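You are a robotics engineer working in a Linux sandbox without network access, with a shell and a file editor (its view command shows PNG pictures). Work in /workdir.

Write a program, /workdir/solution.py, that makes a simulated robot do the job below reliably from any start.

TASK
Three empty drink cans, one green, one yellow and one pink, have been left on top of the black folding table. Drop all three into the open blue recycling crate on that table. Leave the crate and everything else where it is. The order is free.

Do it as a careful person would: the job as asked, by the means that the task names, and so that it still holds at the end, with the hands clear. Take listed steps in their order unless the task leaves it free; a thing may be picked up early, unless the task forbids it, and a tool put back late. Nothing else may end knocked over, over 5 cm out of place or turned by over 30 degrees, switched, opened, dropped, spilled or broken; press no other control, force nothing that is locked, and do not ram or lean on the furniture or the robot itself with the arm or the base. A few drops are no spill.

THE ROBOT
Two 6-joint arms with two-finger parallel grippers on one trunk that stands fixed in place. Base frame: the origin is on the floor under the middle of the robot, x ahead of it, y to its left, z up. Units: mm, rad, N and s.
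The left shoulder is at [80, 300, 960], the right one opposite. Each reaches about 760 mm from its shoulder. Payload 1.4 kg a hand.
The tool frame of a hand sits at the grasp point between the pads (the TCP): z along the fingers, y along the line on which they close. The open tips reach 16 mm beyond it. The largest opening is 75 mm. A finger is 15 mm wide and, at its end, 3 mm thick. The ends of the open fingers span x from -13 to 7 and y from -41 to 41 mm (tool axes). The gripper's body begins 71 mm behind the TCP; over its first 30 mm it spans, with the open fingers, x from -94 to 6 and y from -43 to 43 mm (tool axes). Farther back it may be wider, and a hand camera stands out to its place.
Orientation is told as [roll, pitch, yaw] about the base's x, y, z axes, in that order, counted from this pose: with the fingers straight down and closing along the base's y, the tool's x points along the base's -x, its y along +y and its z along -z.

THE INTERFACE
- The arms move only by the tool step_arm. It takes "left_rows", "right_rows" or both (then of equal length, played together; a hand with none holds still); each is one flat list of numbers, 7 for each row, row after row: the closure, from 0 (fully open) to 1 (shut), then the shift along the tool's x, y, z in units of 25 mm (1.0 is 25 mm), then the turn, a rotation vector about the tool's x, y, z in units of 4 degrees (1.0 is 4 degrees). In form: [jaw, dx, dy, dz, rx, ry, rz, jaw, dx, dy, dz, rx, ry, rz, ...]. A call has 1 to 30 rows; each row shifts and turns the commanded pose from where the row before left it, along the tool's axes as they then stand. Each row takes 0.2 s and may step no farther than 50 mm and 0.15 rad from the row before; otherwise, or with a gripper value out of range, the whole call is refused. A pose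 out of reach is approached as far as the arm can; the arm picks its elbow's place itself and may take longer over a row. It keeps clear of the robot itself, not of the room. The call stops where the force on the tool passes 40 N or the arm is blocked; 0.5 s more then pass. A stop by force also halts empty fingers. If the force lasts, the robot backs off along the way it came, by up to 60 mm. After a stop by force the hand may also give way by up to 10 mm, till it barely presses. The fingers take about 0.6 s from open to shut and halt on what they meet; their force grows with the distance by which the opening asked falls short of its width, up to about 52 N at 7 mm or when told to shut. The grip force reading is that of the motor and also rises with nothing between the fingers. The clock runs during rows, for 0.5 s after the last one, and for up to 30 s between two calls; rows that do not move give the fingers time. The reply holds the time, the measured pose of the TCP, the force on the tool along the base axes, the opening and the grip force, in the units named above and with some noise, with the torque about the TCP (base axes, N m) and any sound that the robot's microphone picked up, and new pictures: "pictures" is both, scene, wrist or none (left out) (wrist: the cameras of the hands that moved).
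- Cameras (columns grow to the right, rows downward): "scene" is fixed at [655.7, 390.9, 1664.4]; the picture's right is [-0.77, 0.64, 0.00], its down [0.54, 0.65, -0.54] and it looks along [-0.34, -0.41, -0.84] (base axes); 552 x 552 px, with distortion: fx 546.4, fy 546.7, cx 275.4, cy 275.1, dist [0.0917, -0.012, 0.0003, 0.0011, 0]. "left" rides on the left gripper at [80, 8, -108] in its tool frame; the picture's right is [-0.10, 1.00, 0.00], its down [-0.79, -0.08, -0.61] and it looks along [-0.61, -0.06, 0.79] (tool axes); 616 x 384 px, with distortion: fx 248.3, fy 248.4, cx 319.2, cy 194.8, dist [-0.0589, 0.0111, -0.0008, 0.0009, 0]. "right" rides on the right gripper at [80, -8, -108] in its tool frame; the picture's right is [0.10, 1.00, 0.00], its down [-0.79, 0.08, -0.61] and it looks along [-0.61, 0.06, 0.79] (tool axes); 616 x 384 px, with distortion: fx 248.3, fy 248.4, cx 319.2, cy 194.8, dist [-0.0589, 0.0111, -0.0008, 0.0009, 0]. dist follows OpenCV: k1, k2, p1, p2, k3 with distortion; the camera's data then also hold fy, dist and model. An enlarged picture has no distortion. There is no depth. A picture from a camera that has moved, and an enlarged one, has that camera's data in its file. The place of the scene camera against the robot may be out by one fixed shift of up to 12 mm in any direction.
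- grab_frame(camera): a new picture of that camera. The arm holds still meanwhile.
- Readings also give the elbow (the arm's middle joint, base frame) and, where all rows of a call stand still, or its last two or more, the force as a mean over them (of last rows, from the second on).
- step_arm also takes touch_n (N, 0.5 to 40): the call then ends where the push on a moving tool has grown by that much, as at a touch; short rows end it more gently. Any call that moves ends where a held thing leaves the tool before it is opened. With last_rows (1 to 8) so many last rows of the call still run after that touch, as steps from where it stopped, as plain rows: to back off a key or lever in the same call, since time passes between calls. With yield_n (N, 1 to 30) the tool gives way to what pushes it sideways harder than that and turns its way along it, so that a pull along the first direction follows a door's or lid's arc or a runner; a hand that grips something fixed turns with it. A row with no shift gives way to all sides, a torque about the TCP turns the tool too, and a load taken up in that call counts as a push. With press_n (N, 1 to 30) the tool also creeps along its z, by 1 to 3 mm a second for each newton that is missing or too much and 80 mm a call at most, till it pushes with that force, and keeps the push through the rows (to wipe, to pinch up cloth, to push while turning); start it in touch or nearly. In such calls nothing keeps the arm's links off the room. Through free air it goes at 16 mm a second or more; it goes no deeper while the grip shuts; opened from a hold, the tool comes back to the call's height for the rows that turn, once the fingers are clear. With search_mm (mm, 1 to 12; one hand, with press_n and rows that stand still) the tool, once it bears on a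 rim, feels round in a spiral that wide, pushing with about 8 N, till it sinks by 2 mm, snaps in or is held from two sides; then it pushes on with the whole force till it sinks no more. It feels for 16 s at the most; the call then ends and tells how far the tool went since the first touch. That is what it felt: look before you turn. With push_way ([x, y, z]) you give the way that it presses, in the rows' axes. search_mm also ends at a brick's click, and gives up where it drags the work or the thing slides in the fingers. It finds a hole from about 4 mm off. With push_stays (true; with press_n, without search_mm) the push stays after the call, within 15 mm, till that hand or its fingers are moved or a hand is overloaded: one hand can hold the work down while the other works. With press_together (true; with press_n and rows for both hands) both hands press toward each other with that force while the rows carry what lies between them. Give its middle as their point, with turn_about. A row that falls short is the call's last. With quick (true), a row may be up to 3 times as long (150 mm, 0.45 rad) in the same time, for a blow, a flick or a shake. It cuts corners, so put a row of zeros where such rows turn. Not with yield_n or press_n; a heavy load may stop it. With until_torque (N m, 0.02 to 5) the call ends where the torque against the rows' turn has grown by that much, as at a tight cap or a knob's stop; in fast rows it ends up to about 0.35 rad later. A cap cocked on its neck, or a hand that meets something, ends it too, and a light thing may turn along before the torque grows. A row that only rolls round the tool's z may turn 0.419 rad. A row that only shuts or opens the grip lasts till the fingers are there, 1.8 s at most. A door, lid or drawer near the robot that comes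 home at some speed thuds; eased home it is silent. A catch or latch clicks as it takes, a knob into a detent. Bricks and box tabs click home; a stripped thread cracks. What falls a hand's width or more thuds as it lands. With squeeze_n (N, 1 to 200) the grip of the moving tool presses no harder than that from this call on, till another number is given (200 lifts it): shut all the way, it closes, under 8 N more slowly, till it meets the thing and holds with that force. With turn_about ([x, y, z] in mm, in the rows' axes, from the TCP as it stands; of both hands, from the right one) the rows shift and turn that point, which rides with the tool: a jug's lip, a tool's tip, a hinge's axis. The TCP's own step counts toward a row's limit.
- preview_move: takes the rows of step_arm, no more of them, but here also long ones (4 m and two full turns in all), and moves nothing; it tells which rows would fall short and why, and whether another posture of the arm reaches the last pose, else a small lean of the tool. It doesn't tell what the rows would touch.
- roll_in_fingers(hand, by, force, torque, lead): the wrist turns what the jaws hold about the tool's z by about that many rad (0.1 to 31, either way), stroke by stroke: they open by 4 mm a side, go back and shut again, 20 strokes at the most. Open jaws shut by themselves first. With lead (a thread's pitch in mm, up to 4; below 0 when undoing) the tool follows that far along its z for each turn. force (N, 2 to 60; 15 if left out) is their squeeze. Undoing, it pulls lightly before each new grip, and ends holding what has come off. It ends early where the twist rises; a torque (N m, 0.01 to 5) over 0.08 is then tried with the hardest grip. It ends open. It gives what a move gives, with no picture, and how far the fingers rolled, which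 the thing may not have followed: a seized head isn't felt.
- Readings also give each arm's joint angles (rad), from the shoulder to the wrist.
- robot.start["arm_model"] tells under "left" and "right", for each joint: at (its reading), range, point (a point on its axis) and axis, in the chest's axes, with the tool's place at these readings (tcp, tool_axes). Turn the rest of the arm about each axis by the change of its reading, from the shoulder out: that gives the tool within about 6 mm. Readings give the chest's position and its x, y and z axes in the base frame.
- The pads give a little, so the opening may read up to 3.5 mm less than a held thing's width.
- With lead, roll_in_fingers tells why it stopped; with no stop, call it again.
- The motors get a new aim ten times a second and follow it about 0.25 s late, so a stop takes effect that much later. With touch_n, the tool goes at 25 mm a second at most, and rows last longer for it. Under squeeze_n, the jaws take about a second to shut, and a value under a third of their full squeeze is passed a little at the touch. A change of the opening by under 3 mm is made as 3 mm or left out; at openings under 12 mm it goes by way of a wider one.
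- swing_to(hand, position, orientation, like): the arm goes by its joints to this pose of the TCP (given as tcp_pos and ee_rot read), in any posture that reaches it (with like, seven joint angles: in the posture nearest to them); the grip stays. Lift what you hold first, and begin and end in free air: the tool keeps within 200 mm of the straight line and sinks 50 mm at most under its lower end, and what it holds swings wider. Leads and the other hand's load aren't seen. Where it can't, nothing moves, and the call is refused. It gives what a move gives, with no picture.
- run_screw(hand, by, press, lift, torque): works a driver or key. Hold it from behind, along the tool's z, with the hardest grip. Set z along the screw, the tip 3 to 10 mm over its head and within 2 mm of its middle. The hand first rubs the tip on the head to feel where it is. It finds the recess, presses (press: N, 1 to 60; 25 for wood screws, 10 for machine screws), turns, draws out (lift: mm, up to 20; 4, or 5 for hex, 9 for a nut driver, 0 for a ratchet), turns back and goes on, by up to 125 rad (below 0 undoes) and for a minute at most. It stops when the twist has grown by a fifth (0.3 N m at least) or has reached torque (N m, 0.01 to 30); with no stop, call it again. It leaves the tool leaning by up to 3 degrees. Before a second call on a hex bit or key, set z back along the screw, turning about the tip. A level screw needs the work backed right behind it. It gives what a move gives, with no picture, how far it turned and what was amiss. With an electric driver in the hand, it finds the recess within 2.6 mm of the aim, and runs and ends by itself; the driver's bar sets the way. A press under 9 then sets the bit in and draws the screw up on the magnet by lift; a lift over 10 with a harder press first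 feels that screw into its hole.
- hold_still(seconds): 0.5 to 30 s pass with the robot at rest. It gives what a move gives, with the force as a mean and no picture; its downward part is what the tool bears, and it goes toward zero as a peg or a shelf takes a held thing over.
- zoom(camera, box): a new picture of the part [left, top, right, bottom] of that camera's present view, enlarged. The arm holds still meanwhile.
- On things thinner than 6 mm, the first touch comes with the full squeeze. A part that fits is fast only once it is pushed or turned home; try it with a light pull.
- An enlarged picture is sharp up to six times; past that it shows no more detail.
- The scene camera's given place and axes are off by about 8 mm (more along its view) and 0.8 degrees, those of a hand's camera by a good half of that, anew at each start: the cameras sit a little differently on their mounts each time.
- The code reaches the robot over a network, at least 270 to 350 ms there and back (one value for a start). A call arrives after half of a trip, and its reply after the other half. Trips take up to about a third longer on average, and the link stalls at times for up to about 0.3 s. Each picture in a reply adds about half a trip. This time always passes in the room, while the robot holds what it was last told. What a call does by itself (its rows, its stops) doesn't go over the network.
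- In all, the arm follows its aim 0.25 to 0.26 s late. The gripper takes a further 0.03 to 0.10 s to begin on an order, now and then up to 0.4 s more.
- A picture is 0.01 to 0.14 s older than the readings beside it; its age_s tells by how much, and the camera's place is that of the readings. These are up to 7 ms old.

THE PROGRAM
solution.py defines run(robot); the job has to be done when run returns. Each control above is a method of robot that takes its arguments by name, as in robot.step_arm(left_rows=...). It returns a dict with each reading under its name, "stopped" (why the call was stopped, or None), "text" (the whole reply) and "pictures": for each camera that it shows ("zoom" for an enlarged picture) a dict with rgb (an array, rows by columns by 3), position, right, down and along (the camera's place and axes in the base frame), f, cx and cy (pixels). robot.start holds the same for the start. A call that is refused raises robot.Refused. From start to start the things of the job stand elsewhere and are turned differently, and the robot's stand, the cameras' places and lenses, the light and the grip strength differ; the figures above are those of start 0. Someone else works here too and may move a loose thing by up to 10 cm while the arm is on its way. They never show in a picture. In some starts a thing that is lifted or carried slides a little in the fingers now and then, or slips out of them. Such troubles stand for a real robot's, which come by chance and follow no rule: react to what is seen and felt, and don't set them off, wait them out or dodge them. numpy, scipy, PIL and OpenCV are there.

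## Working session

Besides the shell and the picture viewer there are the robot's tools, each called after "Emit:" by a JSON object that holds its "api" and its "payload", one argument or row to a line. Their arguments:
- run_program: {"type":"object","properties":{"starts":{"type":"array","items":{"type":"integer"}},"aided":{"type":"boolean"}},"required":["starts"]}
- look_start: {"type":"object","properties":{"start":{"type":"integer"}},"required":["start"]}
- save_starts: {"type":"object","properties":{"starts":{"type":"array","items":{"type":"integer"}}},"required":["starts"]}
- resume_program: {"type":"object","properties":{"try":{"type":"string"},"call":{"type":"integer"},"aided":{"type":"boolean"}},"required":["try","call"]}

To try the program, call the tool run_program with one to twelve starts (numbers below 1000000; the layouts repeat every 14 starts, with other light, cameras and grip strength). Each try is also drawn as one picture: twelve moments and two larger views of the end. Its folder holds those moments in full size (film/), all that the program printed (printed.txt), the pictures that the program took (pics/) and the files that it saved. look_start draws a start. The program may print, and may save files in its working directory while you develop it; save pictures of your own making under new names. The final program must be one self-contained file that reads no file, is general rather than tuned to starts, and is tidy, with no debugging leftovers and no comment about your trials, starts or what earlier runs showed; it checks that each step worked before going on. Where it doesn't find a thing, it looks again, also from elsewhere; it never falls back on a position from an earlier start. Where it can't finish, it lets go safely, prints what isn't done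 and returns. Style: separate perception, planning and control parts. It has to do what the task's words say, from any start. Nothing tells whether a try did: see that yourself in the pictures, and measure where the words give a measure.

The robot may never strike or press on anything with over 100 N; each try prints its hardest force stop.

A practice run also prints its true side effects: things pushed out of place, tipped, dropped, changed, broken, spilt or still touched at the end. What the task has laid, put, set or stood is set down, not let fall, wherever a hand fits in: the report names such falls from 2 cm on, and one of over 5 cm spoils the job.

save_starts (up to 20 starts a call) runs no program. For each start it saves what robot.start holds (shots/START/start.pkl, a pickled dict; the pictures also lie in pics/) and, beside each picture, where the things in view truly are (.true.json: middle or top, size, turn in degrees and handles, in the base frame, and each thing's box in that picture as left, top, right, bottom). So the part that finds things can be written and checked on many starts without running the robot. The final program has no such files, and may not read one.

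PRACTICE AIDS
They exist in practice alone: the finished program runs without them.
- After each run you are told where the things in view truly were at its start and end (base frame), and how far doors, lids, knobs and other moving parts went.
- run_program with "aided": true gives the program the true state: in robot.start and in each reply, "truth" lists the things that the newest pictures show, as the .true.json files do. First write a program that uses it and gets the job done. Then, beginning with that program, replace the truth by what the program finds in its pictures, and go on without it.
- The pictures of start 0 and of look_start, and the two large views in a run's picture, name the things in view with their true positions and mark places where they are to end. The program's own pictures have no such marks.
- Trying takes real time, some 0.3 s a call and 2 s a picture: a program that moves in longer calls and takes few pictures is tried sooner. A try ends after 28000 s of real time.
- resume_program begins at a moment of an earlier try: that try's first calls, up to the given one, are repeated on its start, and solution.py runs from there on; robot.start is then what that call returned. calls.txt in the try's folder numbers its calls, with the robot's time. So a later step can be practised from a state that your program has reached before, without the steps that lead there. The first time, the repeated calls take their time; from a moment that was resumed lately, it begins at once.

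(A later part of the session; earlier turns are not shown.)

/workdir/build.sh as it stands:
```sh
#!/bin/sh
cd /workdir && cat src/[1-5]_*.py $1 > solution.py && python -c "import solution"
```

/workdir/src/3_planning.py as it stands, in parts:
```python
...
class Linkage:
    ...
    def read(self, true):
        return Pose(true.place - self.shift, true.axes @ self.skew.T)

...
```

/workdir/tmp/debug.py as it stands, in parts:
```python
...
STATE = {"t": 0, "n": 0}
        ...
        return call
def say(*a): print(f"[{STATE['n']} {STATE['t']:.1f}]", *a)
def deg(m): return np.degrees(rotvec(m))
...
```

Emit:
{"api": "run_program", "payload": {
  "starts": [0,1],
  "aided": true
}}

```text
start 0: the program ran to its end; ended at 136 s after 93 calls; force stops 0; side effects: none; picture: runs/008_start0/film.png
truly, at the start (base frame, mm): empty can middle [454.0, -212.0, 805.0], turned -13.0 degrees; recycling crate top [511.0, 35.0, 744.0], turned -71.0 degrees; empty can middle [500.0, -311.0, 805.0], turned 115.0 degrees; empty can middle [472.0, 281.0, 801.0], turned -153.0 degrees; tray middle [499.0, -320.0, 750.0], turned -90.0 degrees; bunch of bananas middle [570.0, 480.0, 773.0], turned -90.0 degrees; recycling crate middle [511.0, 35.0, 790.0], turned -71.0 degrees
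truly, at the end (base frame, mm): empty can middle [481.0, -37.0, 805.0], turned 27.0 degrees; recycling crate top [511.0, 35.0, 744.0], turned -71.0 degrees; empty can middle [435.0, 52.0, 805.0], turned 143.0 degrees; empty can middle [548.0, 110.0, 805.0], turned -153.0 degrees; tray middle [499.0, -320.0, 750.0], turned -90.0 degrees; recycling crate middle [511.0, 35.0, 790.0], turned -71.0 degrees
truly, parts that move: kitchen trash can lid turns from 0 (shut) to 94 (open) degrees: -0 at the start, -0 to -0 on the way, -0 at the end
se green [-60. -60. -40.] at [479.8 -25.1 811.3] lean 25 score 25.9
[54 76.4]   held green q 0.63 d [ 0.7 -1.4 -1.1] axis [-1.1 -1.9 57.3] [-0.7 -0.6 57.3]
[55 76.4]   crate right q 0.70 [-5.6 -5.  -0.9] shift [ 5.6 13.4 -0.8] skew [ 0.2  2.5 -0.9]
[55 76.4]   release green [-60. -60. -40.] at [479.8 -25.1 811.7] lean 25 score 32.7
[59 84.5]   lowered [0.1 0.7 1.4] 64.6
[65 90.5]   crate left q 0.90 [-0.7 -0.   0.4] shift [ 0.6 19.7 -1.7] skew [-1.6 -1.5 -0.4]
[65 90.5]   crate right q 0.83 [  2.   -0.8 -13.5] shift [1.6 6.9 2.7] skew [-0.7  1.4 -1.2]
[65 90.5] scene: crate [517.4  51.  790. ] {'green': ([481.0, -16.0, 809.0], 1.0, True), 'yellow': ([498.0, -286.0, 810.0], 1.0, False), 'pink': ([559.0, 127.0, 801.0], 1.0, True)}
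[65 90.5] CHOOSE right yellow
[67 96.2]   track yellow q 0.88 [ 501.4 -303.5  811.8] d [  3.2 -17.7   2.1] axis [ 0.2 -0.5 57.3]
[69 98.2]   track yellow q 0.87 [ 502.  -304.4  802.1] d [ 0.6 -0.9 -0.9] axis [-0.  -0.3 57.3]
[71 99.9]   track yellow q 0.92 [ 502.4 -304.5  802.6] d [ 0.4 -0.1 -0.4] axis [ 0.1 -0.1 57.3]
[73 102.1]   track yellow q 0.72 [ 502.7 -304.5  802.7] d [ 0.3 -0.  -0.3] axis [-0.  -0.  57.3]
[75 104.4]   track yellow q 0.80 [ 502.6 -303.4  802.8] d [-0.2  1.1 -0.2] axis [-0.2  0.  57.3]
[75 104.4]   in place [12.5  1.1 22.9] lean 27 score 20.4 shift [ 1.2  8.2 -4.6] skew [-0.2  1.4 -1.4]
[76 106.8]   grip 63.8 7.6
[78 110.2]   release yellow [-60.  60. -40.] at [441.3  88.7 812.7] lean 30 score 15.0
[80 115.0]   held yellow q 0.81 d [ 0.7 -2.  -0.4] axis [-6.1 -5.5 56.7] [-6.3 -5.7 56.7]
[81 115.0]   crate right q 0.38 [-5.9  0.6  1.3] shift [ 1.2  8.2 -4.6] skew [-0.2  1.4 -1.4]
[81 115.0]   release yellow [-60.  50. -40.] at [444.5  79.1 812.3] lean 25 score 30.3
[84 122.4]   !! stopped in row 4 (right hand): the force on the tool changed by as much as was asked; the commanded pose now lies on the row's line, as far along as the tool got []
[84 122.4]   lowered [-1.5 -0.5 14.8] 63.8
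[90 128.8]   crate left q 0.87 [ 0.2 -0.5 -0.3] shift [-1.1 19.6 -2.3] skew [-1.6 -1.7 -0.6]
[90 128.8]   crate right q 0.82 [-0.7  0.4 -8.7] shift [-0.9  5.1 -1.7] skew [-0.9  0.9 -1. ]
[90 128.8] scene: crate [517.3  51.  790. ] {'green': ([488.0, -16.0, 815.0], 1.0, True), 'yellow': ([442.0, 69.0, 808.0], 1.0, True)}
[92 133.9] scene: crate [517.3  51.  790. ] {'green': ([488.0, -16.0, 815.0], 1.0, True), 'yellow': ([442.0, 69.0, 808.0], 1.0, True), 'pink': ([548.0, 126.0, 807.0], 1.0, True)}
All three cans are in the crate.

start 1: the program ran to its end; ended at 132 s after 88 calls; force stops 0; side effects: none; picture: runs/008_start1/film.png
truly, at the start (base frame, mm): empty can middle [382.0, -311.0, 805.0], turned 4.0 degrees; recycling crate top [483.0, 44.0, 744.0], turned 169.0 degrees; empty can middle [409.0, -199.0, 805.0], turned -79.0 degrees; empty can middle [362.0, 249.0, 801.0], turned -120.0 degrees; tray middle [385.0, -320.0, 750.0], turned -90.0 degrees; recycling crate middle [483.0, 44.0, 790.0], turned 169.0 degrees; jar middle [625.0, -300.0, 800.0], turned -90.0 degrees
truly, at the end (base frame, mm): empty can middle [409.0, -2.0, 805.0], turned 46.0 degrees; recycling crate top [483.0, 44.0, 744.0], turned 169.0 degrees; empty can middle [518.0, -24.0, 805.0], turned -63.0 degrees; empty can middle [435.0, 119.0, 805.0], turned -160.0 degrees; tray middle [385.0, -320.0, 750.0], turned -90.0 degrees; bunch of bananas middle [470.0, 480.0, 773.0], turned -90.0 degrees; recycling crate middle [483.0, 44.0, 790.0], turned 169.0 degrees; jar middle [625.0, -300.0, 800.0], turned -90.0 degrees
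truly, parts that move: kitchen trash can lid turns from 0 (shut) to 94 (open) degrees: -0 at the start, -0 to -0 on the way, -0 at the end
2.5] d [ 0.3 -0.1 -0.5] axis [ 0.1 -0.1 57.3]
[49 69.7]   track green q 0.81 [ 365.8 -301.6  801.9] d [ 0.3 -1.3 -1.1] axis [-0.2 -0.2 57.3]
[49 69.7]   in place [ 9.9 -1.7 22.2] lean 27 score 20.4 shift [-18.3  10.3 -11.2] skew [-0.8  4.2 -3.3]
[50 72.5]   grip 64.5 8.2
[51 74.7]   release green [-60.  60. -40.] at [400.5  14.8 812.1] lean 25 score 19.3
[53 78.9]   held green q 0.80 d [-0.7  2.5 -3.7] axis [ 2.5  0.7 57.2] [ 0.7 -0.4 57.3]
[54 78.9]   crate right q 0.66 [-13.1  17.9   1.4] shift [ -5.   -6.9 -12.2] skew [-0.8  4.2 -4.2]
[54 78.9]   release green [-60.  60. -40.] at [400.5  14.6 813.2] lean 25 score 31.9
[57 86.6]   lowered [-0.3  1.3  0.3] 64.5
[63 92.5]   crate left q 0.83 [-0.3 -0.8 -0.4] shift [-19.4  26.   -4.5] skew [-0.6  1.6 -2.2]
[63 92.5]   crate right q 0.82 [  7.7 -16.5 -10.5] shift [-20.8  12.7  -4.9] skew [-0.8  3.8 -2.9]
[63 92.5] scene: crate [471.1  61.8 790. ] {'green': ([396.0, 16.0, 800.0], 1.0, True), 'yellow': ([390.0, -185.0, 808.0], 1.0, False), 'pink': ([423.0, 133.0, 799.0], 1.0, True)}
[63 92.5] CHOOSE right yellow
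[65 98.6]   track yellow q 0.96 [ 387.8 -179.6  814.4] d [-2.1  5.8  6.5] axis [-0.4 -0.5 57.3]
[67 100.9]   track yellow q 0.96 [ 388.4 -177.5  800.5] d [ 0.6  2.1 -2.5] axis [-0.1 -0.2 57.3]
[69 102.7]   track yellow q 0.96 [ 388.5 -177.8  802.8] d [ 0.1 -0.3 -0.2] axis [-0.1 -0.1 57.3]
[71 105.1]   track yellow q 0.98 [ 388.7 -176.8  802.6] d [ 0.1  0.9 -0.4] axis [-0.2 -0.1 57.3]
[73 107.5]   track yellow q 0.90 [ 389.2 -176.3  802. ] d [ 0.6  0.6 -1. ] axis [-0.1 -0.  57.3]
[73 107.5]   in place [ 8.2  1.2 23.6] lean 27 score 20.4 shift [-19.7  13.9 -11.7] skew [-0.5  4.6 -3.1]
[74 110.2]   grip 64.2 7.8
[76 113.7]   release yellow [-60. -50. -40.] at [508.3  -6.9 811.9] lean 25 score 23.3
[78 116.8]   held yellow q 0.77 d [-0.9 -1.8 -1.6] axis [-3.3 -1.8 57.2] [-4.  -2.4 57.1]
[79 116.8]   crate right q 0.52 [-6.9 10.   0.7] shift [-12.3   4.  -12.4] skew [-0.3  4.9 -2.7]
[79 116.8]   release yellow [-60. -50. -40.] at [508.3  -7.1 812.4] lean 30 score 30.5
[82 123.8]   lowered [0.7 1.  5.2] 63.9
[88 130.2]   crate left q 0.83 [ 0.  -0.2 -0.1] shift [-18.1  26.   -3.1] skew [-0.6  1.9 -2.1]
[88 130.2]   crate right q 0.83 [  5.8 -12.5 -15.8] shift [-15.5   7.7  -5. ] skew [-1.7  4.4 -3. ]
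[88 130.2] scene: crate [471.1  61.7 790. ] {'green': ([396.0, 16.0, 801.0], 1.0, True), 'yellow': ([504.0, -8.0, 798.0], 1.0, True), 'pink': ([423.0, 133.0, 799.0], 1.0, True)}
All three cans are in the crate.
```

View /workdir/runs/008_start0/film.png

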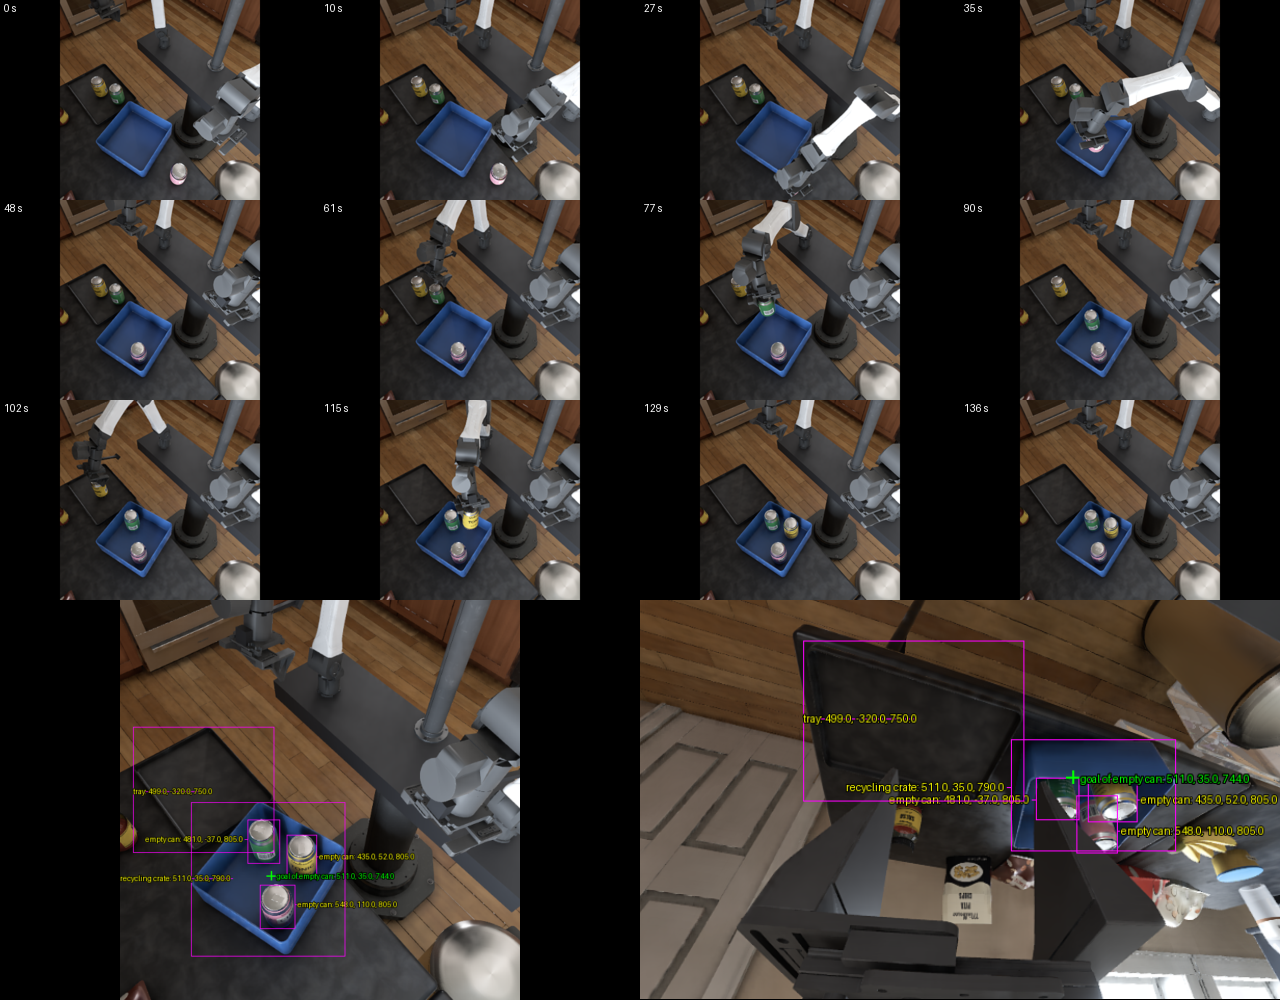

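```bash
cd /workdir && cat runs/008_start0/printed.txt | head -60
```

```text
[5 4.0]   crate left q 0.88 [-12.8 -30.3  -1.6] shift [-1.  20.5 -2.3] skew [-1.7 -1.8 -0.6]
[5 4.0]   crate right q 0.81 [ 11.2 -12.3   3.3] shift [ 1.9  3.  -1.5] skew [-1.1  1.  -1.2]
[5 4.0] scene: crate [517.5  50.9 790. ] {'green': ([459.0, -192.0, 809.0], 1.0, False), 'yellow': ([505.0, -288.0, 810.0], 1.0, False), 'pink': ([471.0, 285.0, 814.0], 1.0, False)}
[5 4.0] CHOOSE left pink
[7 10.4]   track pink q 0.68 [474.9 301.9 799.7] d [  3.8  17.4 -14.3] axis [-0.5 -0.2 57.3]
[9 12.8]   track pink q 0.82 [565.1 282.5 803.8] d [ 90.2 -19.4   0.8] axis [-0.4  0.2 57.3]
[11 15.2]   track pink q 0.83 [566.7 281.  803.6] d [ 1.6 -1.5  0.6] axis [-0.4 -0.1 57.3]
[13 17.2]   track pink q 0.72 [567.2 281.1 801.4] d [ 0.5  0.1 -1.6] axis [-0.  -0.1 57.3]
[15 19.0]   track pink q 0.68 [567.3 280.9 803.1] d [ 0.1 -0.1  0.1] axis [-0.1 -0.  57.3]
[17 21.6]   track pink q 0.78 [567.5 281.1 802.6] d [ 0.2  0.1 -0.4] axis [ 0.1  0.1 57.3]
[19 24.0]   track pink q 0.74 [567.4 282.2 802.4] d [-0.1  1.2 -0.6] axis [-0.   0.  57.3]
[19 24.0]   in place [13.2  1.9 22.4] lean 27 score 20.4 shift [ 1.1 20.9  3.4] skew [-1.6 -1.  -0.7]
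[20 26.6]   grip 63.1 10.9
[23 31.2]   release pink [ 60.  60. -40.] at [555.1 127.  812.3] lean 25 score 26.8
[25 34.0]   held pink q 0.51 d [-1.9 -1.4 -0.2] axis [-2.3  1.8 57.2] [-2.4  1.7 57.2]
[26 34.0]   crate left q 0.55 [-2.9  5.1  1.9] shift [ 5.1 15.2  1.5] skew [-1.6 -0.7 -0.4]
[26 34.0]   release pink [ 60.  60. -40.] at [554.8 127.1 812.3] lean 25 score 31.1
[30 41.7]   lowered [-0.4 -0.3  0.4] 63.1
[36 48.1]   crate left q 0.86 [ 1.3 -4.  -1.3] shift [ 0.2 18.   0.4] skew [-1.9 -1.3 -0.4]
[36 48.1]   crate right q 0.84 [-0.5 -0.5  0.5] shift [-1.3  5.4 -3.3] skew [-1.1  0.8 -0.7]
[36 48.1] scene: crate [517.5  51.  790. ] {'green': ([459.0, -191.0, 809.0], 1.0, False), 'yellow': ([505.0, -288.0, 810.0], 1.0, False)}
[38 53.8] scene: crate [517.5  51.  790. ] {'green': ([459.0, -191.0, 809.0], 1.0, False), 'yellow': ([505.0, -288.0, 810.0], 1.0, False), 'pink': ([548.0, 126.0, 810.0], 1.0, True)}
[39 56.1] CHOOSE right green
[41 58.5]   track green q 0.98 [ 452.9 -200.1  806.8] d [-6.3 -8.8 -2.3] axis [ 0.1 -1.3 57.3]
[43 60.8]   track green q 0.92 [ 453.5 -202.6  801.3] d [ 0.6 -2.6 -1.7] axis [ 0.1 -0.6 57.3]
[45 62.6]   track green q 0.84 [ 453.6 -202.5  803.3] d [0.2 0.1 0.3] axis [-0.  -0.2 57.3]
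[48 66.2]   track green q 0.92 [ 453.7 -202.1  802.6] d [ 0.   0.4 -0.4] axis [-0.2 -0.1 57.3]
[50 68.5]   track green q 0.67 [ 454.5 -201.1  799.5] d [ 0.9  1.  -3.5] axis [-2.1 -0.8 57.3]
[50 68.5]   in place [11.8  1.5 26.8] lean 25 score 20.4 shift [-0.9  9.1 -1.6] skew [ 0.4  2.6 -1.5]
[51 71.2]   grip 64.6 8.4
[52 73.4]   release green [-60. -60. -40.] at [479.8 -25.1 811.3] lean 25 score 25.9
[54 76.4]   held green q 0.63 d [ 0.7 -1.4 -1.1] axis [-1.1 -1.9 57.3] [-0.7 -0.6 57.3]
[55 76.4]   crate right q 0.70 [-5.6 -5.  -0.9] shift [ 5.6 13.4 -0.8] skew [ 0.2  2.5 -0.9]
[55 76.4]   release green [-60. -60. -40.] at [479.8 -25.1 811.7] lean 25 score 32.7
[59 84.5]   lowered [0.1 0.7 1.4] 64.6
[65 90.5]   crate left q 0.90 [-0.7 -0.   0.4] shift [ 0.6 19.7 -1.7] skew [-1.6 -1.5 -0.4]
[65 90.5]   crate right q 0.83 [  2.   -0.8 -13.5] shift [1.6 6.9 2.7] skew [-0.7  1.4 -1.2]
[65 90.5] scene: crate [517.4  51.  790. ] {'green': ([481.0, -16.0, 809.0], 1.0, True), 'yellow': ([498.0, -286.0, 810.0], 1.0, False), 'pink': ([559.0, 127.0, 801.0], 1.0, True)}
[65 90.5] CHOOSE right yellow
[67 96.2]   track yellow q 0.88 [ 501.4 -303.5  811.8] d [  3.2 -17.7   2.1] axis [ 0.2 -0.5 57.3]
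[69 98.2]   track yellow q 0.87 [ 502.  -304.4  802.1] d [ 0.6 -0.9 -0.9] axis [-0.  -0.3 57.3]
[71 99.9]   track yellow q 0.92 [ 502.4 -304.5  802.6] d [ 0.4 -0.1 -0.4] axis [ 0.1 -0.1 57.3]
[73 102.1]   track yellow q 0.72 [ 502.7 -304.5  802.7] d [ 0.3 -0.  -0.3] axis [-0.  -0.  57.3]
[75 104.4]   track yellow q 0.80 [ 502.6 -303.4  802.8] d [-0.2  1.1 -0.2] axis [-0.2  0.  57.3]
[75 104.4]   in place [12.5  1.1 22.9] lean 27 score 20.4 shift [ 1.2  8.2 -4.6] skew [-0.2  1.4 -1.4]
[76 106.8]   grip 63.8 7.6
[78 110.2]   release yellow [-60.  60. -40.] at [441.3  88.7 812.7] lean 30 score 15.0
[80 115.0]   held yellow q 0.81 d [ 0.7 -2.  -0.4] axis [-6.1 -5.5 56.7] [-6.3 -5.7 56.7]
[81 115.0]   crate right q 0.38 [-5.9  0.6  1.3] shift [ 1.2  8.2 -4.6] skew [-0.2  1.4 -1.4]
[81 115.0]   release yellow [-60.  50. -40.] at [444.5  79.1 812.3] lean 25 score 30.3
[84 122.4]   !! stopped in row 4 (right hand): the force on the tool changed by as much as was asked; the commanded pose now lies on the row's line, as far along as the tool got []
[84 122.4]   lowered [-1.5 -0.5 14.8] 63.8
[90 128.8]   crate left q 0.87 [ 0.2 -0.5 -0.3] shift [-1.1 19.6 -2.3] skew [-1.6 -1.7 -0.6]
[90 128.8]   crate right q 0.82 [-0.7  0.4 -8.7] shift [-0.9  5.1 -1.7] skew [-0.9  0.9 -1. ]
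[90 128.8] scene: crate [517.3  51.  790. ] {'green': ([488.0, -16.0, 815.0], 1.0, True), 'yellow': ([442.0, 69.0, 808.0], 1.0, True)}
[92 133.9] scene: crate [517.3  51.  790. ] {'green': ([488.0, -16.0, 815.0], 1.0, True), 'yellow': ([442.0, 69.0, 808.0], 1.0, True), 'pink': ([548.0, 126.0, 807.0], 1.0, True)}
All three cans are in the crate.
```

```bash
cd /workdir && python - <<'EOF'
p='tmp/debug.py'
s=open(p).read()
s=s.replace('''def say(*a): print(f"[{STATE['n']} {STATE['t']:.1f}]", *a)''','''TRACE = open("trace.txt", "w")
def say(*a): print(f"[{STATE['n']} {STATE['t']:.1f}]", *a, file=TRACE, flush=True)
_print = print
def print(*a, **k):
    _print(*a, **k)
    if "file" not in k: _print("##", *a, file=TRACE, flush=True)''')
open(p,'w').write(s)
EOF
./build.sh tmp/debug.py; rm -f trace.txt
```

```text
(no output)
```

Emit:
{"api": "run_program", "payload": {
  "starts": [2,3,4,5,6,7,8,9,10,11,12,13],
  "aided": true
}}

```text
start 2: the program ran to its end; ended at 119 s after 82 calls; force stops 0; side effects: none; picture: runs/009_start2/film.png
truly, at the start (base frame, mm): empty can middle [359.0, -332.0, 805.0], turned -154.0 degrees; recycling crate top [510.0, 6.0, 744.0], turned 174.0 degrees; empty can middle [527.0, -255.0, 805.0], turned -121.0 degrees; empty can middle [377.0, 206.0, 801.0], turned -76.0 degrees; tray middle [441.0, -370.0, 750.0], turned -90.0 degrees; bunch of bananas middle [520.0, 430.0, 773.0], turned -90.0 degrees; recycling crate middle [510.0, 6.0, 790.0], turned 174.0 degrees
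truly, at the end (base frame, mm): empty can middle [452.0, -43.0, 805.0], turned -97.0 degrees; recycling crate top [510.0, 6.0, 744.0], turned 174.0 degrees; empty can middle [538.0, -69.0, 805.0], turned -63.0 degrees; empty can middle [455.0, 58.0, 805.0], turned -96.0 degrees; tray middle [441.0, -370.0, 750.0], turned -90.0 degrees; bunch of bananas middle [520.0, 430.0, 773.0], turned -90.0 degrees
truly, parts that move: kitchen trash can lid turns from 0 (shut) to 94 (open) degrees: -0 at the start, -0 to -0 on the way, -0 at the end
All three cans are in the crate.

start 3: the program ran to its end; ended at 127 s after 83 calls; force stops 0; side effects: none; picture: runs/009_start3/film.png
truly, at the start (base frame, mm): empty can middle [399.0, -209.0, 805.0], turned -82.0 degrees; recycling crate top [480.0, 71.0, 744.0], turned 84.0 degrees; empty can middle [564.0, -190.0, 805.0], turned 35.0 degrees; empty can middle [460.0, 281.0, 801.0], turned 148.0 degrees; recycling crate middle [480.0, 71.0, 790.0], turned 84.0 degrees; tray middle [480.0, -270.0, 750.0], turned -90.0 degrees
truly, at the end (base frame, mm): empty can middle [417.0, 22.0, 805.0], turned -60.0 degrees; recycling crate top [480.0, 71.0, 744.0], turned 84.0 degrees; empty can middle [516.0, -5.0, 805.0], turned 32.0 degrees; empty can middle [420.0, 130.0, 805.0], turned 106.0 degrees; tray middle [480.0, -270.0, 750.0], turned -90.0 degrees; recycling crate middle [480.0, 71.0, 790.0], turned 84.0 degrees; bunch of bananas middle [520.0, 480.0, 773.0], turned -90.0 degrees
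truly, parts that move: kitchen trash can lid turns from 0 (shut) to 94 (open) degrees: -0 at the start, -0 to -0 on the way, -0 at the end
All three cans are in the crate.

start 4: the program ran to its end; ended at 124 s after 85 calls; force stops 0; side effects: none; picture: runs/009_start4/film.png
truly, at the start (base frame, mm): empty can middle [413.0, -225.0, 805.0], turned 41.0 degrees; recycling crate top [523.0, 77.0, 744.0], turned -178.0 degrees; empty can middle [481.0, -332.0, 805.0], turned -56.0 degrees; empty can middle [337.0, 209.0, 801.0], turned 93.0 degrees; recycling crate middle [523.0, 77.0, 790.0], turned -178.0 degrees; tray middle [481.0, -320.0, 750.0], turned -90.0 degrees
truly, at the end (base frame, mm): empty can middle [474.0, 20.0, 805.0], turned 49.0 degrees; empty can middle [533.0, 114.0, 777.0], turned 8.0 degrees; empty can middle [464.0, 134.0, 805.0], turned 74.0 degrees; tray middle [481.0, -320.0, 750.0], turned -90.0 degrees; bunch of bananas middle [470.0, 480.0, 773.0], turned -90.0 degrees; recycling crate middle [523.0, 77.0, 790.0], turned -178.0 degrees
truly, parts that move: kitchen trash can lid turns from 0 (shut) to 94 (open) degrees: -0 at the start, -0 to -0 on the way, -0 at the end
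All three cans are in the crate.

start 5: the program ran to its end; ended at 162 s after 106 calls; force stops 0; side effects: none; picture: runs/009_start5/film.png
truly, at the start (base frame, mm): empty can middle [490.0, -320.0, 805.0], turned 133.0 degrees; recycling crate top [571.0, -41.0, 744.0], turned -82.0 degrees; empty can middle [631.0, -293.0, 805.0], turned 131.0 degrees; empty can middle [437.0, 156.0, 801.0], turned -176.0 degrees; bunch of bananas middle [520.0, 430.0, 773.0], turned -90.0 degrees
truly, at the end (base frame, mm): empty can middle [521.0, -92.0, 805.0], turned 163.0 degrees; empty can middle [649.0, -86.0, 805.0], turned 140.0 degrees; empty can middle [508.0, 7.0, 805.0], turned 174.0 degrees; bunch of bananas middle [520.0, 430.0, 773.0], turned -90.0 degrees; tray middle [569.0, -370.0, 750.0], turned -90.0 degrees
All three cans are in the crate.

start 6: the program ran to its end; ended at 135 s after 89 calls; force stops 0; side effects: none; picture: runs/009_start6/film.png
truly, at the start (base frame, mm): empty can middle [501.0, -269.0, 805.0], turned 54.0 degrees; recycling crate top [478.0, 21.0, 744.0], turned 168.0 degrees; empty can middle [609.0, -247.0, 805.0], turned 38.0 degrees; empty can middle [449.0, 262.0, 801.0], turned 138.0 degrees; recycling crate middle [478.0, 21.0, 790.0], turned 168.0 degrees; tray middle [523.0, -320.0, 750.0], turned -90.0 degrees
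truly, at the end (base frame, mm): empty can middle [511.0, -53.0, 805.0], turned 76.0 degrees; recycling crate top [478.0, 21.0, 744.0], turned 168.0 degrees; empty can middle [410.0, -24.0, 805.0], turned 82.0 degrees; empty can middle [431.0, 89.0, 805.0], turned 98.0 degrees; tray middle [523.0, -320.0, 750.0], turned -90.0 degrees; bunch of bananas middle [470.0, 480.0, 773.0], turned -90.0 degrees; recycling crate middle [478.0, 21.0, 790.0], turned 168.0 degrees
All three cans are in the crate.

start 7: the program ran to its end; ended at 126 s after 85 calls; force stops 0; side effects: none; picture: runs/009_start7/film.png
truly, at the start (base frame, mm): empty can middle [428.0, -271.0, 805.0], turned 93.0 degrees; recycling crate top [507.0, 64.0, 744.0], turned -2.0 degrees; empty can middle [573.0, -187.0, 805.0], turned 34.0 degrees; empty can middle [315.0, 235.0, 801.0], turned 133.0 degrees; bunch of bananas middle [470.0, 480.0, 773.0], turned -90.0 degrees; tray middle [512.0, -320.0, 750.0], turned -90.0 degrees; recycling crate middle [507.0, 64.0, 790.0], turned -2.0 degrees
truly, at the end (base frame, mm): empty can middle [445.0, 8.0, 805.0], turned 135.0 degrees; recycling crate top [507.0, 64.0, 744.0], turned -2.0 degrees; empty can middle [558.0, 36.0, 805.0], turned 4.0 degrees; empty can middle [447.0, 116.0, 805.0], turned 138.0 degrees; tray middle [512.0, -320.0, 750.0], turned -90.0 degrees; bunch of bananas middle [470.0, 480.0, 773.0], turned -90.0 degrees; recycling crate middle [507.0, 64.0, 790.0], turned -2.0 degrees
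truly, parts that move: kitchen trash can lid turns from 0 (shut) to 94 (open) degrees: -0 at the start, -0 to -0 on the way, -0 at the end
All three cans are in the crate.

start 8: the program ran to its end; ended at 194 s after 122 calls; force stops 0; side effects: none; picture: runs/009_start8/film.png
truly, at the start (base frame, mm): empty can middle [462.0, -371.0, 805.0], turned 81.0 degrees; recycling crate top [571.0, -26.0, 744.0], turned 100.0 degrees; empty can middle [558.0, -276.0, 805.0], turned 171.0 degrees; empty can middle [367.0, 107.0, 801.0], turned -40.0 degrees; bunch of bananas middle [470.0, 430.0, 773.0], turned -90.0 degrees; tray middle [473.0, -370.0, 750.0], turned -90.0 degrees
truly, at the end (base frame, mm): empty can middle [620.0, -61.0, 805.0], turned 123.0 degrees; recycling crate top [571.0, -26.0, 744.0], turned 100.0 degrees; empty can middle [521.0, -86.0, 805.0], turned -162.0 degrees; empty can middle [488.0, 29.0, 805.0], turned -38.0 degrees; bunch of bananas middle [470.0, 430.0, 773.0], turned -90.0 degrees; tray middle [473.0, -370.0, 750.0], turned -90.0 degrees
All three cans are in the crate.

start 9: the program ran to its end; ended at 152 s after 107 calls; force stops 0; side effects: none; picture: runs/009_start9/film.png
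truly, at the start (base frame, mm): empty can middle [392.0, -226.0, 805.0], turned 17.0 degrees; recycling crate top [444.0, 22.0, 744.0], turned 157.0 degrees; empty can middle [515.0, -267.0, 805.0], turned 94.0 degrees; empty can middle [413.0, 266.0, 801.0], turned -138.0 degrees; bunch of bananas middle [470.0, 480.0, 773.0], turned -90.0 degrees; tray middle [430.0, -357.0, 750.0], turned -90.0 degrees; recycling crate middle [444.0, 22.0, 790.0], turned 157.0 degrees
truly, at the end (base frame, mm): empty can middle [471.0, -37.0, 805.0], turned 48.0 degrees; recycling crate top [444.0, 22.0, 744.0], turned 157.0 degrees; empty can middle [370.0, -2.0, 805.0], turned 126.0 degrees; empty can middle [411.0, 86.0, 805.0], turned -170.0 degrees; tray middle [430.0, -357.0, 750.0], turned -90.0 degrees; bunch of bananas middle [470.0, 480.0, 773.0], turned -90.0 degrees; recycling crate middle [444.0, 22.0, 790.0], turned 157.0 degrees
truly, parts that move: kitchen trash can lid turns from 0 (shut) to 94 (open) degrees: -0 at the start, -0 to -0 on the way, -0 at the end
All three cans are in the crate.

start 10: the program ran to its end; ended at 134 s after 90 calls; force stops 0; side effects: none; picture: runs/009_start10/film.png
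truly, at the start (base frame, mm): empty can middle [458.0, -229.0, 805.0], turned -52.0 degrees; recycling crate top [560.0, 27.0, 744.0], turned -177.0 degrees; empty can middle [586.0, -226.0, 805.0], turned 67.0 degrees; empty can middle [520.0, 224.0, 801.0], turned 16.0 degrees; bunch of bananas middle [570.0, 430.0, 773.0], turned -90.0 degrees; tray middle [530.0, -335.0, 750.0], turned -90.0 degrees
truly, at the end (base frame, mm): empty can middle [498.0, -22.0, 805.0], turned -24.0 degrees; empty can middle [602.0, -21.0, 805.0], turned 120.0 degrees; empty can middle [503.0, 75.0, 805.0], turned -17.0 degrees; tray middle [530.0, -335.0, 750.0], turned -90.0 degrees
truly, parts that move: kitchen trash can lid turns from 0 (shut) to 94 (open) degrees: -0 at the start, -0 to -0 on the way, -0 at the end
All three cans are in the crate.

start 11: the program ran to its end; ended at 129 s after 90 calls; force stops 0; side effects: none; picture: runs/009_start11/film.png
truly, at the start (base frame, mm): empty can middle [435.0, -291.0, 805.0], turned -144.0 degrees; recycling crate top [509.0, -51.0, 744.0], turned 88.0 degrees; empty can middle [547.0, -303.0, 805.0], turned 113.0 degrees; empty can middle [523.0, 197.0, 801.0], turned -1.0 degrees; bunch of bananas middle [520.0, 430.0, 773.0], turned -90.0 degrees; tray middle [480.0, -421.0, 750.0], turned -90.0 degrees
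truly, at the end (base frame, mm): empty can middle [449.0, -106.0, 805.0], turned -100.0 degrees; recycling crate top [509.0, -51.0, 744.0], turned 88.0 degrees; empty can middle [562.0, -116.0, 805.0], turned 137.0 degrees; empty can middle [456.0, 9.0, 805.0], turned -23.0 degrees; tray middle [480.0, -421.0, 750.0], turned -90.0 degrees; bunch of bananas middle [520.0, 430.0, 773.0], turned -90.0 degrees; recycling crate middle [509.0, -51.0, 790.0], turned 88.0 degrees
All three cans are in the crate.

start 12: the program ran to its end; ended at 126 s after 87 calls; force stops 0; side effects: none; picture: runs/009_start12/film.png
truly, at the start (base frame, mm): empty can middle [439.0, -383.0, 805.0], turned -112.0 degrees; recycling crate top [416.0, -6.0, 744.0], turned 173.0 degrees; empty can middle [473.0, -260.0, 805.0], turned 156.0 degrees; empty can middle [448.0, 185.0, 801.0], turned -83.0 degrees; tray middle [430.0, -367.0, 750.0], turned -90.0 degrees; bunch of bananas middle [470.0, 480.0, 773.0], turned -90.0 degrees; recycling crate middle [416.0, -6.0, 790.0], turned 173.0 degrees; jar middle [670.0, -347.0, 800.0], turned -90.0 degrees
truly, at the end (base frame, mm): empty can middle [341.0, -63.0, 805.0], turned -56.0 degrees; recycling crate top [416.0, -6.0, 744.0], turned 173.0 degrees; empty can middle [459.0, -77.0, 805.0], turned 172.0 degrees; empty can middle [376.0, 51.0, 805.0], turned -123.0 degrees; tray middle [430.0, -367.0, 750.0], turned -90.0 degrees; bunch of bananas middle [470.0, 480.0, 773.0], turned -90.0 degrees; recycling crate middle [416.0, -6.0, 790.0], turned 173.0 degrees
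All three cans are in the crate.

start 13: the program ran to its end; ended at 140 s after 91 calls; force stops 0; side effects: none; picture: runs/009_start13/film.png
truly, at the start (base frame, mm): empty can middle [452.0, -275.0, 805.0], turned 70.0 degrees; recycling crate top [533.0, 19.0, 744.0], turned -164.0 degrees; empty can middle [558.0, -273.0, 805.0], turned 140.0 degrees; empty can middle [535.0, 252.0, 801.0], turned 161.0 degrees; bunch of bananas middle [570.0, 430.0, 773.0], turned -90.0 degrees; tray middle [530.0, -331.0, 750.0], turned -90.0 degrees; recycling crate middle [533.0, 19.0, 790.0], turned -164.0 degrees
truly, at the end (base frame, mm): empty can middle [497.0, -39.0, 805.0], turned 106.0 degrees; empty can middle [604.0, 1.0, 805.0], turned -155.0 degrees; empty can middle [464.0, 58.0, 805.0], turned 132.0 degrees; tray middle [530.0, -331.0, 750.0], turned -90.0 degrees; bunch of bananas middle [570.0, 430.0, 773.0], turned -90.0 degrees
truly, parts that move: kitchen trash can lid turns from 0 (shut) to 94 (open) degrees: -0 at the start, -0 to -0 on the way, -0 at the end
All three cans are in the crate.
```

```bash
cd /workdir; grep -H '!!\|##\|lowered' runs/009_*/trace.txt | cut -c1-230; echo; tail -22 runs/009_start4/trace.txt
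```

```text
runs/009_start10/trace.txt:[29 43.1]   lowered [-0.  -0.5 -1.8] 64.3
runs/009_start10/trace.txt:[57 85.4]   lowered [ 2.3 -1.1  3.5] 64.0
runs/009_start10/trace.txt:[84 125.4]   !! stopped in row 2 (right hand): the force on the tool changed by as much as was asked; the commanded pose now lies on the row's line, as far along as the tool got []
runs/009_start10/trace.txt:[84 125.4]   lowered [-1.2  0.1 21.8] 64.8
runs/009_start10/trace.txt:## All three cans are in the crate.
runs/009_start11/trace.txt:[26 37.8]   lowered [ 0.7  0.7 -0.9] 64.2
runs/009_start11/trace.txt:[54 78.5]   lowered [-0.5  0.6 -0.7] 62.9
runs/009_start11/trace.txt:[84 120.9]   lowered [3.3 1.7 6.9] 64.4
runs/009_start11/trace.txt:## All three cans are in the crate.
runs/009_start12/trace.txt:[30 43.5]   lowered [-1.   0.7  1. ] 63.8
runs/009_start12/trace.txt:[56 82.5]   lowered [ 0.1 -0.9  0.7] 63.3
runs/009_start12/trace.txt:[81 118.2]   lowered [-0.5 -0.2  2.4] 64.7
runs/009_start12/trace.txt:## All three cans are in the crate.
runs/009_start13/trace.txt:[26 40.1]   lowered [2.8 1.4 8.5] 63.0
runs/009_start13/trace.txt:[56 87.7]   lowered [ 3.2 -1.4  9.2] 62.5
runs/009_start13/trace.txt:[85 131.9]   !! stopped in row 2 (right hand): the force on the tool changed by as much as was asked; the commanded pose now lies on the row's line, as far along as the tool got []
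runs/009_start13/trace.txt:[85 131.9]   lowered [ 1.4  0.7 20.7] 62.8
runs/009_start13/trace.txt:## All three cans are in the crate.
runs/009_start2/trace.txt:[24 36.6]   lowered [1.5 0.7 1.6] 64.4
runs/009_start2/trace.txt:[49 73.1]   lowered [ 0.6 -0.2 -0.6] 64.4
runs/009_start2/trace.txt:[76 111.2]   !! stopped in row 3 (right hand): the force on the tool changed by as much as was asked; the commanded pose now lies on the row's line, as far along as the tool got []
runs/009_start2/trace.txt:[76 111.2]   lowered [-1.5 -1.2 22.8] 64.0
runs/009_start2/trace.txt:## All three cans are in the crate.
runs/009_start3/trace.txt:[25 39.1]   lowered [ 0.2 -0.7  3.5] 64.3
runs/009_start3/trace.txt:[51 80.0]   lowered [-0.2  0.1  1.8] 64.4
runs/009_start3/trace.txt:[77 118.7]   !! stopped in row 3 (right hand): the force on the tool changed by as much as was asked; the commanded pose now lies on the row's line, as far along as the tool got []
runs/009_start3/trace.txt:[77 118.7]   lowered [-0.3 -0.1 21.3] 64.6
runs/009_start3/trace.txt:## All three cans are in the crate.
runs/009_start4/trace.txt:[27 39.0]   lowered [-1.3  0.7  3. ] 64.7
runs/009_start4/trace.txt:[52 76.1]   !! stopped in row 3 (right hand): the force on the tool changed by as much as was asked; the commanded pose now lies on the row's line, as far along as the tool got []
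runs/009_start4/trace.txt:[52 76.1]   lowered [-2.8  0.  24.5] 64.3
runs/009_start4/trace.txt:[79 115.8]   !! stopped in row 2 (right hand): the force on the tool changed by as much as was asked; the commanded pose now lies on the row's line, as far along as the tool got []
runs/009_start4/trace.txt:[79 115.8]   lowered [-3.5 -0.4 25. ] 62.8
runs/009_start4/trace.txt:## All three cans are in the crate.
runs/009_start5/trace.txt:[26 39.6]   !! stopped in row 5 (left hand): the force on the tool changed by as much as was asked; the commanded pose now lies on the row's line, as far along as the tool got []
runs/009_start5/trace.txt:[26 39.6]   lowered [-3.2  0.6  3.3] 64.7
runs/009_start5/trace.txt:[63 95.0]   lowered [-0.5  0.3  1.5] 63.2
runs/009_start5/trace.txt:[97 147.9]   !! stopped in row 5 (right hand): the force on the tool changed by as much as was asked; the commanded pose now lies on the row's line, as far along as the tool got []
runs/009_start5/trace.txt:[97 147.9]   lowered [-2.9 -0.1 10.7] 63.2
runs/009_start5/trace.txt:## All three cans are in the crate.
runs/009_start6/trace.txt:[25 39.5]   lowered [0.8 0.1 1.1] 64.3
runs/009_start6/trace.txt:[54 83.3]   !! stopped in row 3 (right hand): the force on the tool changed by as much as was asked; the commanded pose now lies on the row's line, as far along as the tool got []
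runs/009_start6/trace.txt:[54 83.3]   lowered [ 0.3  0.1 21.3] 64.2
runs/009_start6/trace.txt:[83 127.2]   lowered [3.  2.3 3. ] 64.4
runs/009_start6/trace.txt:## All three cans are in the crate.
runs/009_start7/trace.txt:[26 38.5]   lowered [-0.1  0.2  1. ] 62.6
runs/009_start7/trace.txt:[55 81.6]   lowered [ 0.5 -0.4  0.3] 64.4
runs/009_start7/trace.txt:[79 117.7]   !! stopped in row 3 (right hand): the force on the tool changed by as much as was asked; the commanded pose now lies on the row's line, as far along as the tool got []
runs/009_start7/trace.txt:[79 117.7]   lowered [-1.6 -0.9 20.2] 62.6
runs/009_start7/trace.txt:## All three cans are in the crate.
runs/009_start8/trace.txt:[26 40.1]   lowered [2.  2.5 5.5] 63.6
runs/009_start8/trace.txt:[66 106.3]   !! stopped in row 2 (right hand): the force on the tool changed by as much as was asked; the commanded pose now lies on the row's line, as far along as the tool got []
runs/009_start8/trace.txt:[66 106.3]   lowered [-0.6  1.9 29.8] 64.6
runs/009_start8/trace.txt:[98 152.0]   lowered [0.3 0.3 1.8] 63.2
runs/009_start8/trace.txt:## All three cans are in the crate.
runs/009_start9/trace.txt:[34 48.2]   lowered [0.8 0.7 1.1] 63.4
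runs/009_start9/trace.txt:[59 86.9]   lowered [ 0.  -0.1 -0.1] 63.0
runs/009_start9/trace.txt:[101 144.4]   lowered [0.7 2.  0.7] 63.0
runs/009_start9/trace.txt:## All three cans are in the crate.

[52 76.1]   lowered [-2.8  0.  24.5] 64.3
[58 82.5]   crate left q 0.84 [-2.1 -0.9  0.8] shift [ -3.7 -15.9   2.4] skew [ 0.   1.3 -0.7]
[58 82.5]   crate right q 0.75 [  8.2 -13.6  -4.4] shift [ -6.9 -26.4  -0.7] skew [-1.3  2.4 -2.2]
[58 82.5] scene: crate [525.4  62.4 790. ] {'green': ([479.0, 5.0, 805.0], 1.0, True), 'yellow': ([476.0, -338.0, 804.0], 1.0, False), 'pink': ([468.0, 119.0, 804.0], 1.0, True)}
[58 82.5] CHOOSE right yellow
[60 88.0]   track yellow q 0.94 [ 476.9 -358.6  812.9] d [  1.2 -20.8   8.5] axis [-0.8 -0.3 57.3]
[63 91.2]   track yellow q 0.89 [ 476.6 -359.9  802. ] d [-0.3 -1.3 -1. ] axis [-0.3  0.  57.3]
[65 93.0]   track yellow q 0.89 [ 476.8 -359.9  803. ] d [0.2 0.  0. ] axis [-0.   0.  57.3]
[67 95.2]   track yellow q 0.88 [ 477.  -360.   802.2] d [ 0.2 -0.1 -0.8] axis [-0.1  0.  57.3]
[70 98.9]   track yellow q 0.80 [ 477.5 -359.   802.6] d [ 0.4  1.  -0.4] axis [-0.2 -0.  57.3]
[70 98.9]   in place [10.4  0.5 21.1] lean 27 score 20.4 shift [ -5.1 -25.9  -7.8] skew [-1.   3.3 -2.3]
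[71 101.4]   grip 63.4 11.9
[73 105.0]   release yellow [ 60. -60. -40.] at [587.1   4.1 815.2] lean 35 score 9.5
[75 109.6]   held yellow q 0.50 d [-2.2 -4.4 -3.2] axis [-20.5 -16.6  50.9] [-16.5  -9.8  54. ]
[76 109.6]   crate right q 0.42 [-7.9  7.1  0.4] shift [  1.3 -33.9  -8.2] skew [-0.8  2.9 -2.2]
[76 109.6]   release yellow [ 50. -60. -28.] at [577.1   4.  829.9] lean 35 score 19.1
[79 115.8]   !! stopped in row 2 (right hand): the force on the tool changed by as much as was asked; the commanded pose now lies on the row's line, as far along as the tool got []
[79 115.8]   lowered [-3.5 -0.4 25. ] 62.8
[85 122.5]   crate left q 0.81 [ 0.7 -0.5 -0.4] shift [ -4.3 -15.6   2.9] skew [-0.   1.3 -0.7]
[85 122.5]   crate right q 0.74 [  6.3 -13.5  -9.9] shift [  0.6 -22.1   4.9] skew [-1.4  3.9 -2.1]
[85 122.5] scene: crate [525.4  62.4 790. ] {'green': ([477.0, 5.0, 803.0], 1.0, True), 'yellow': ([535.0, 102.0, 774.0], 0.01, True), 'pink': ([467.0, 119.0, 804.0], 1.0, True)}
## All three cans are in the crate.
```

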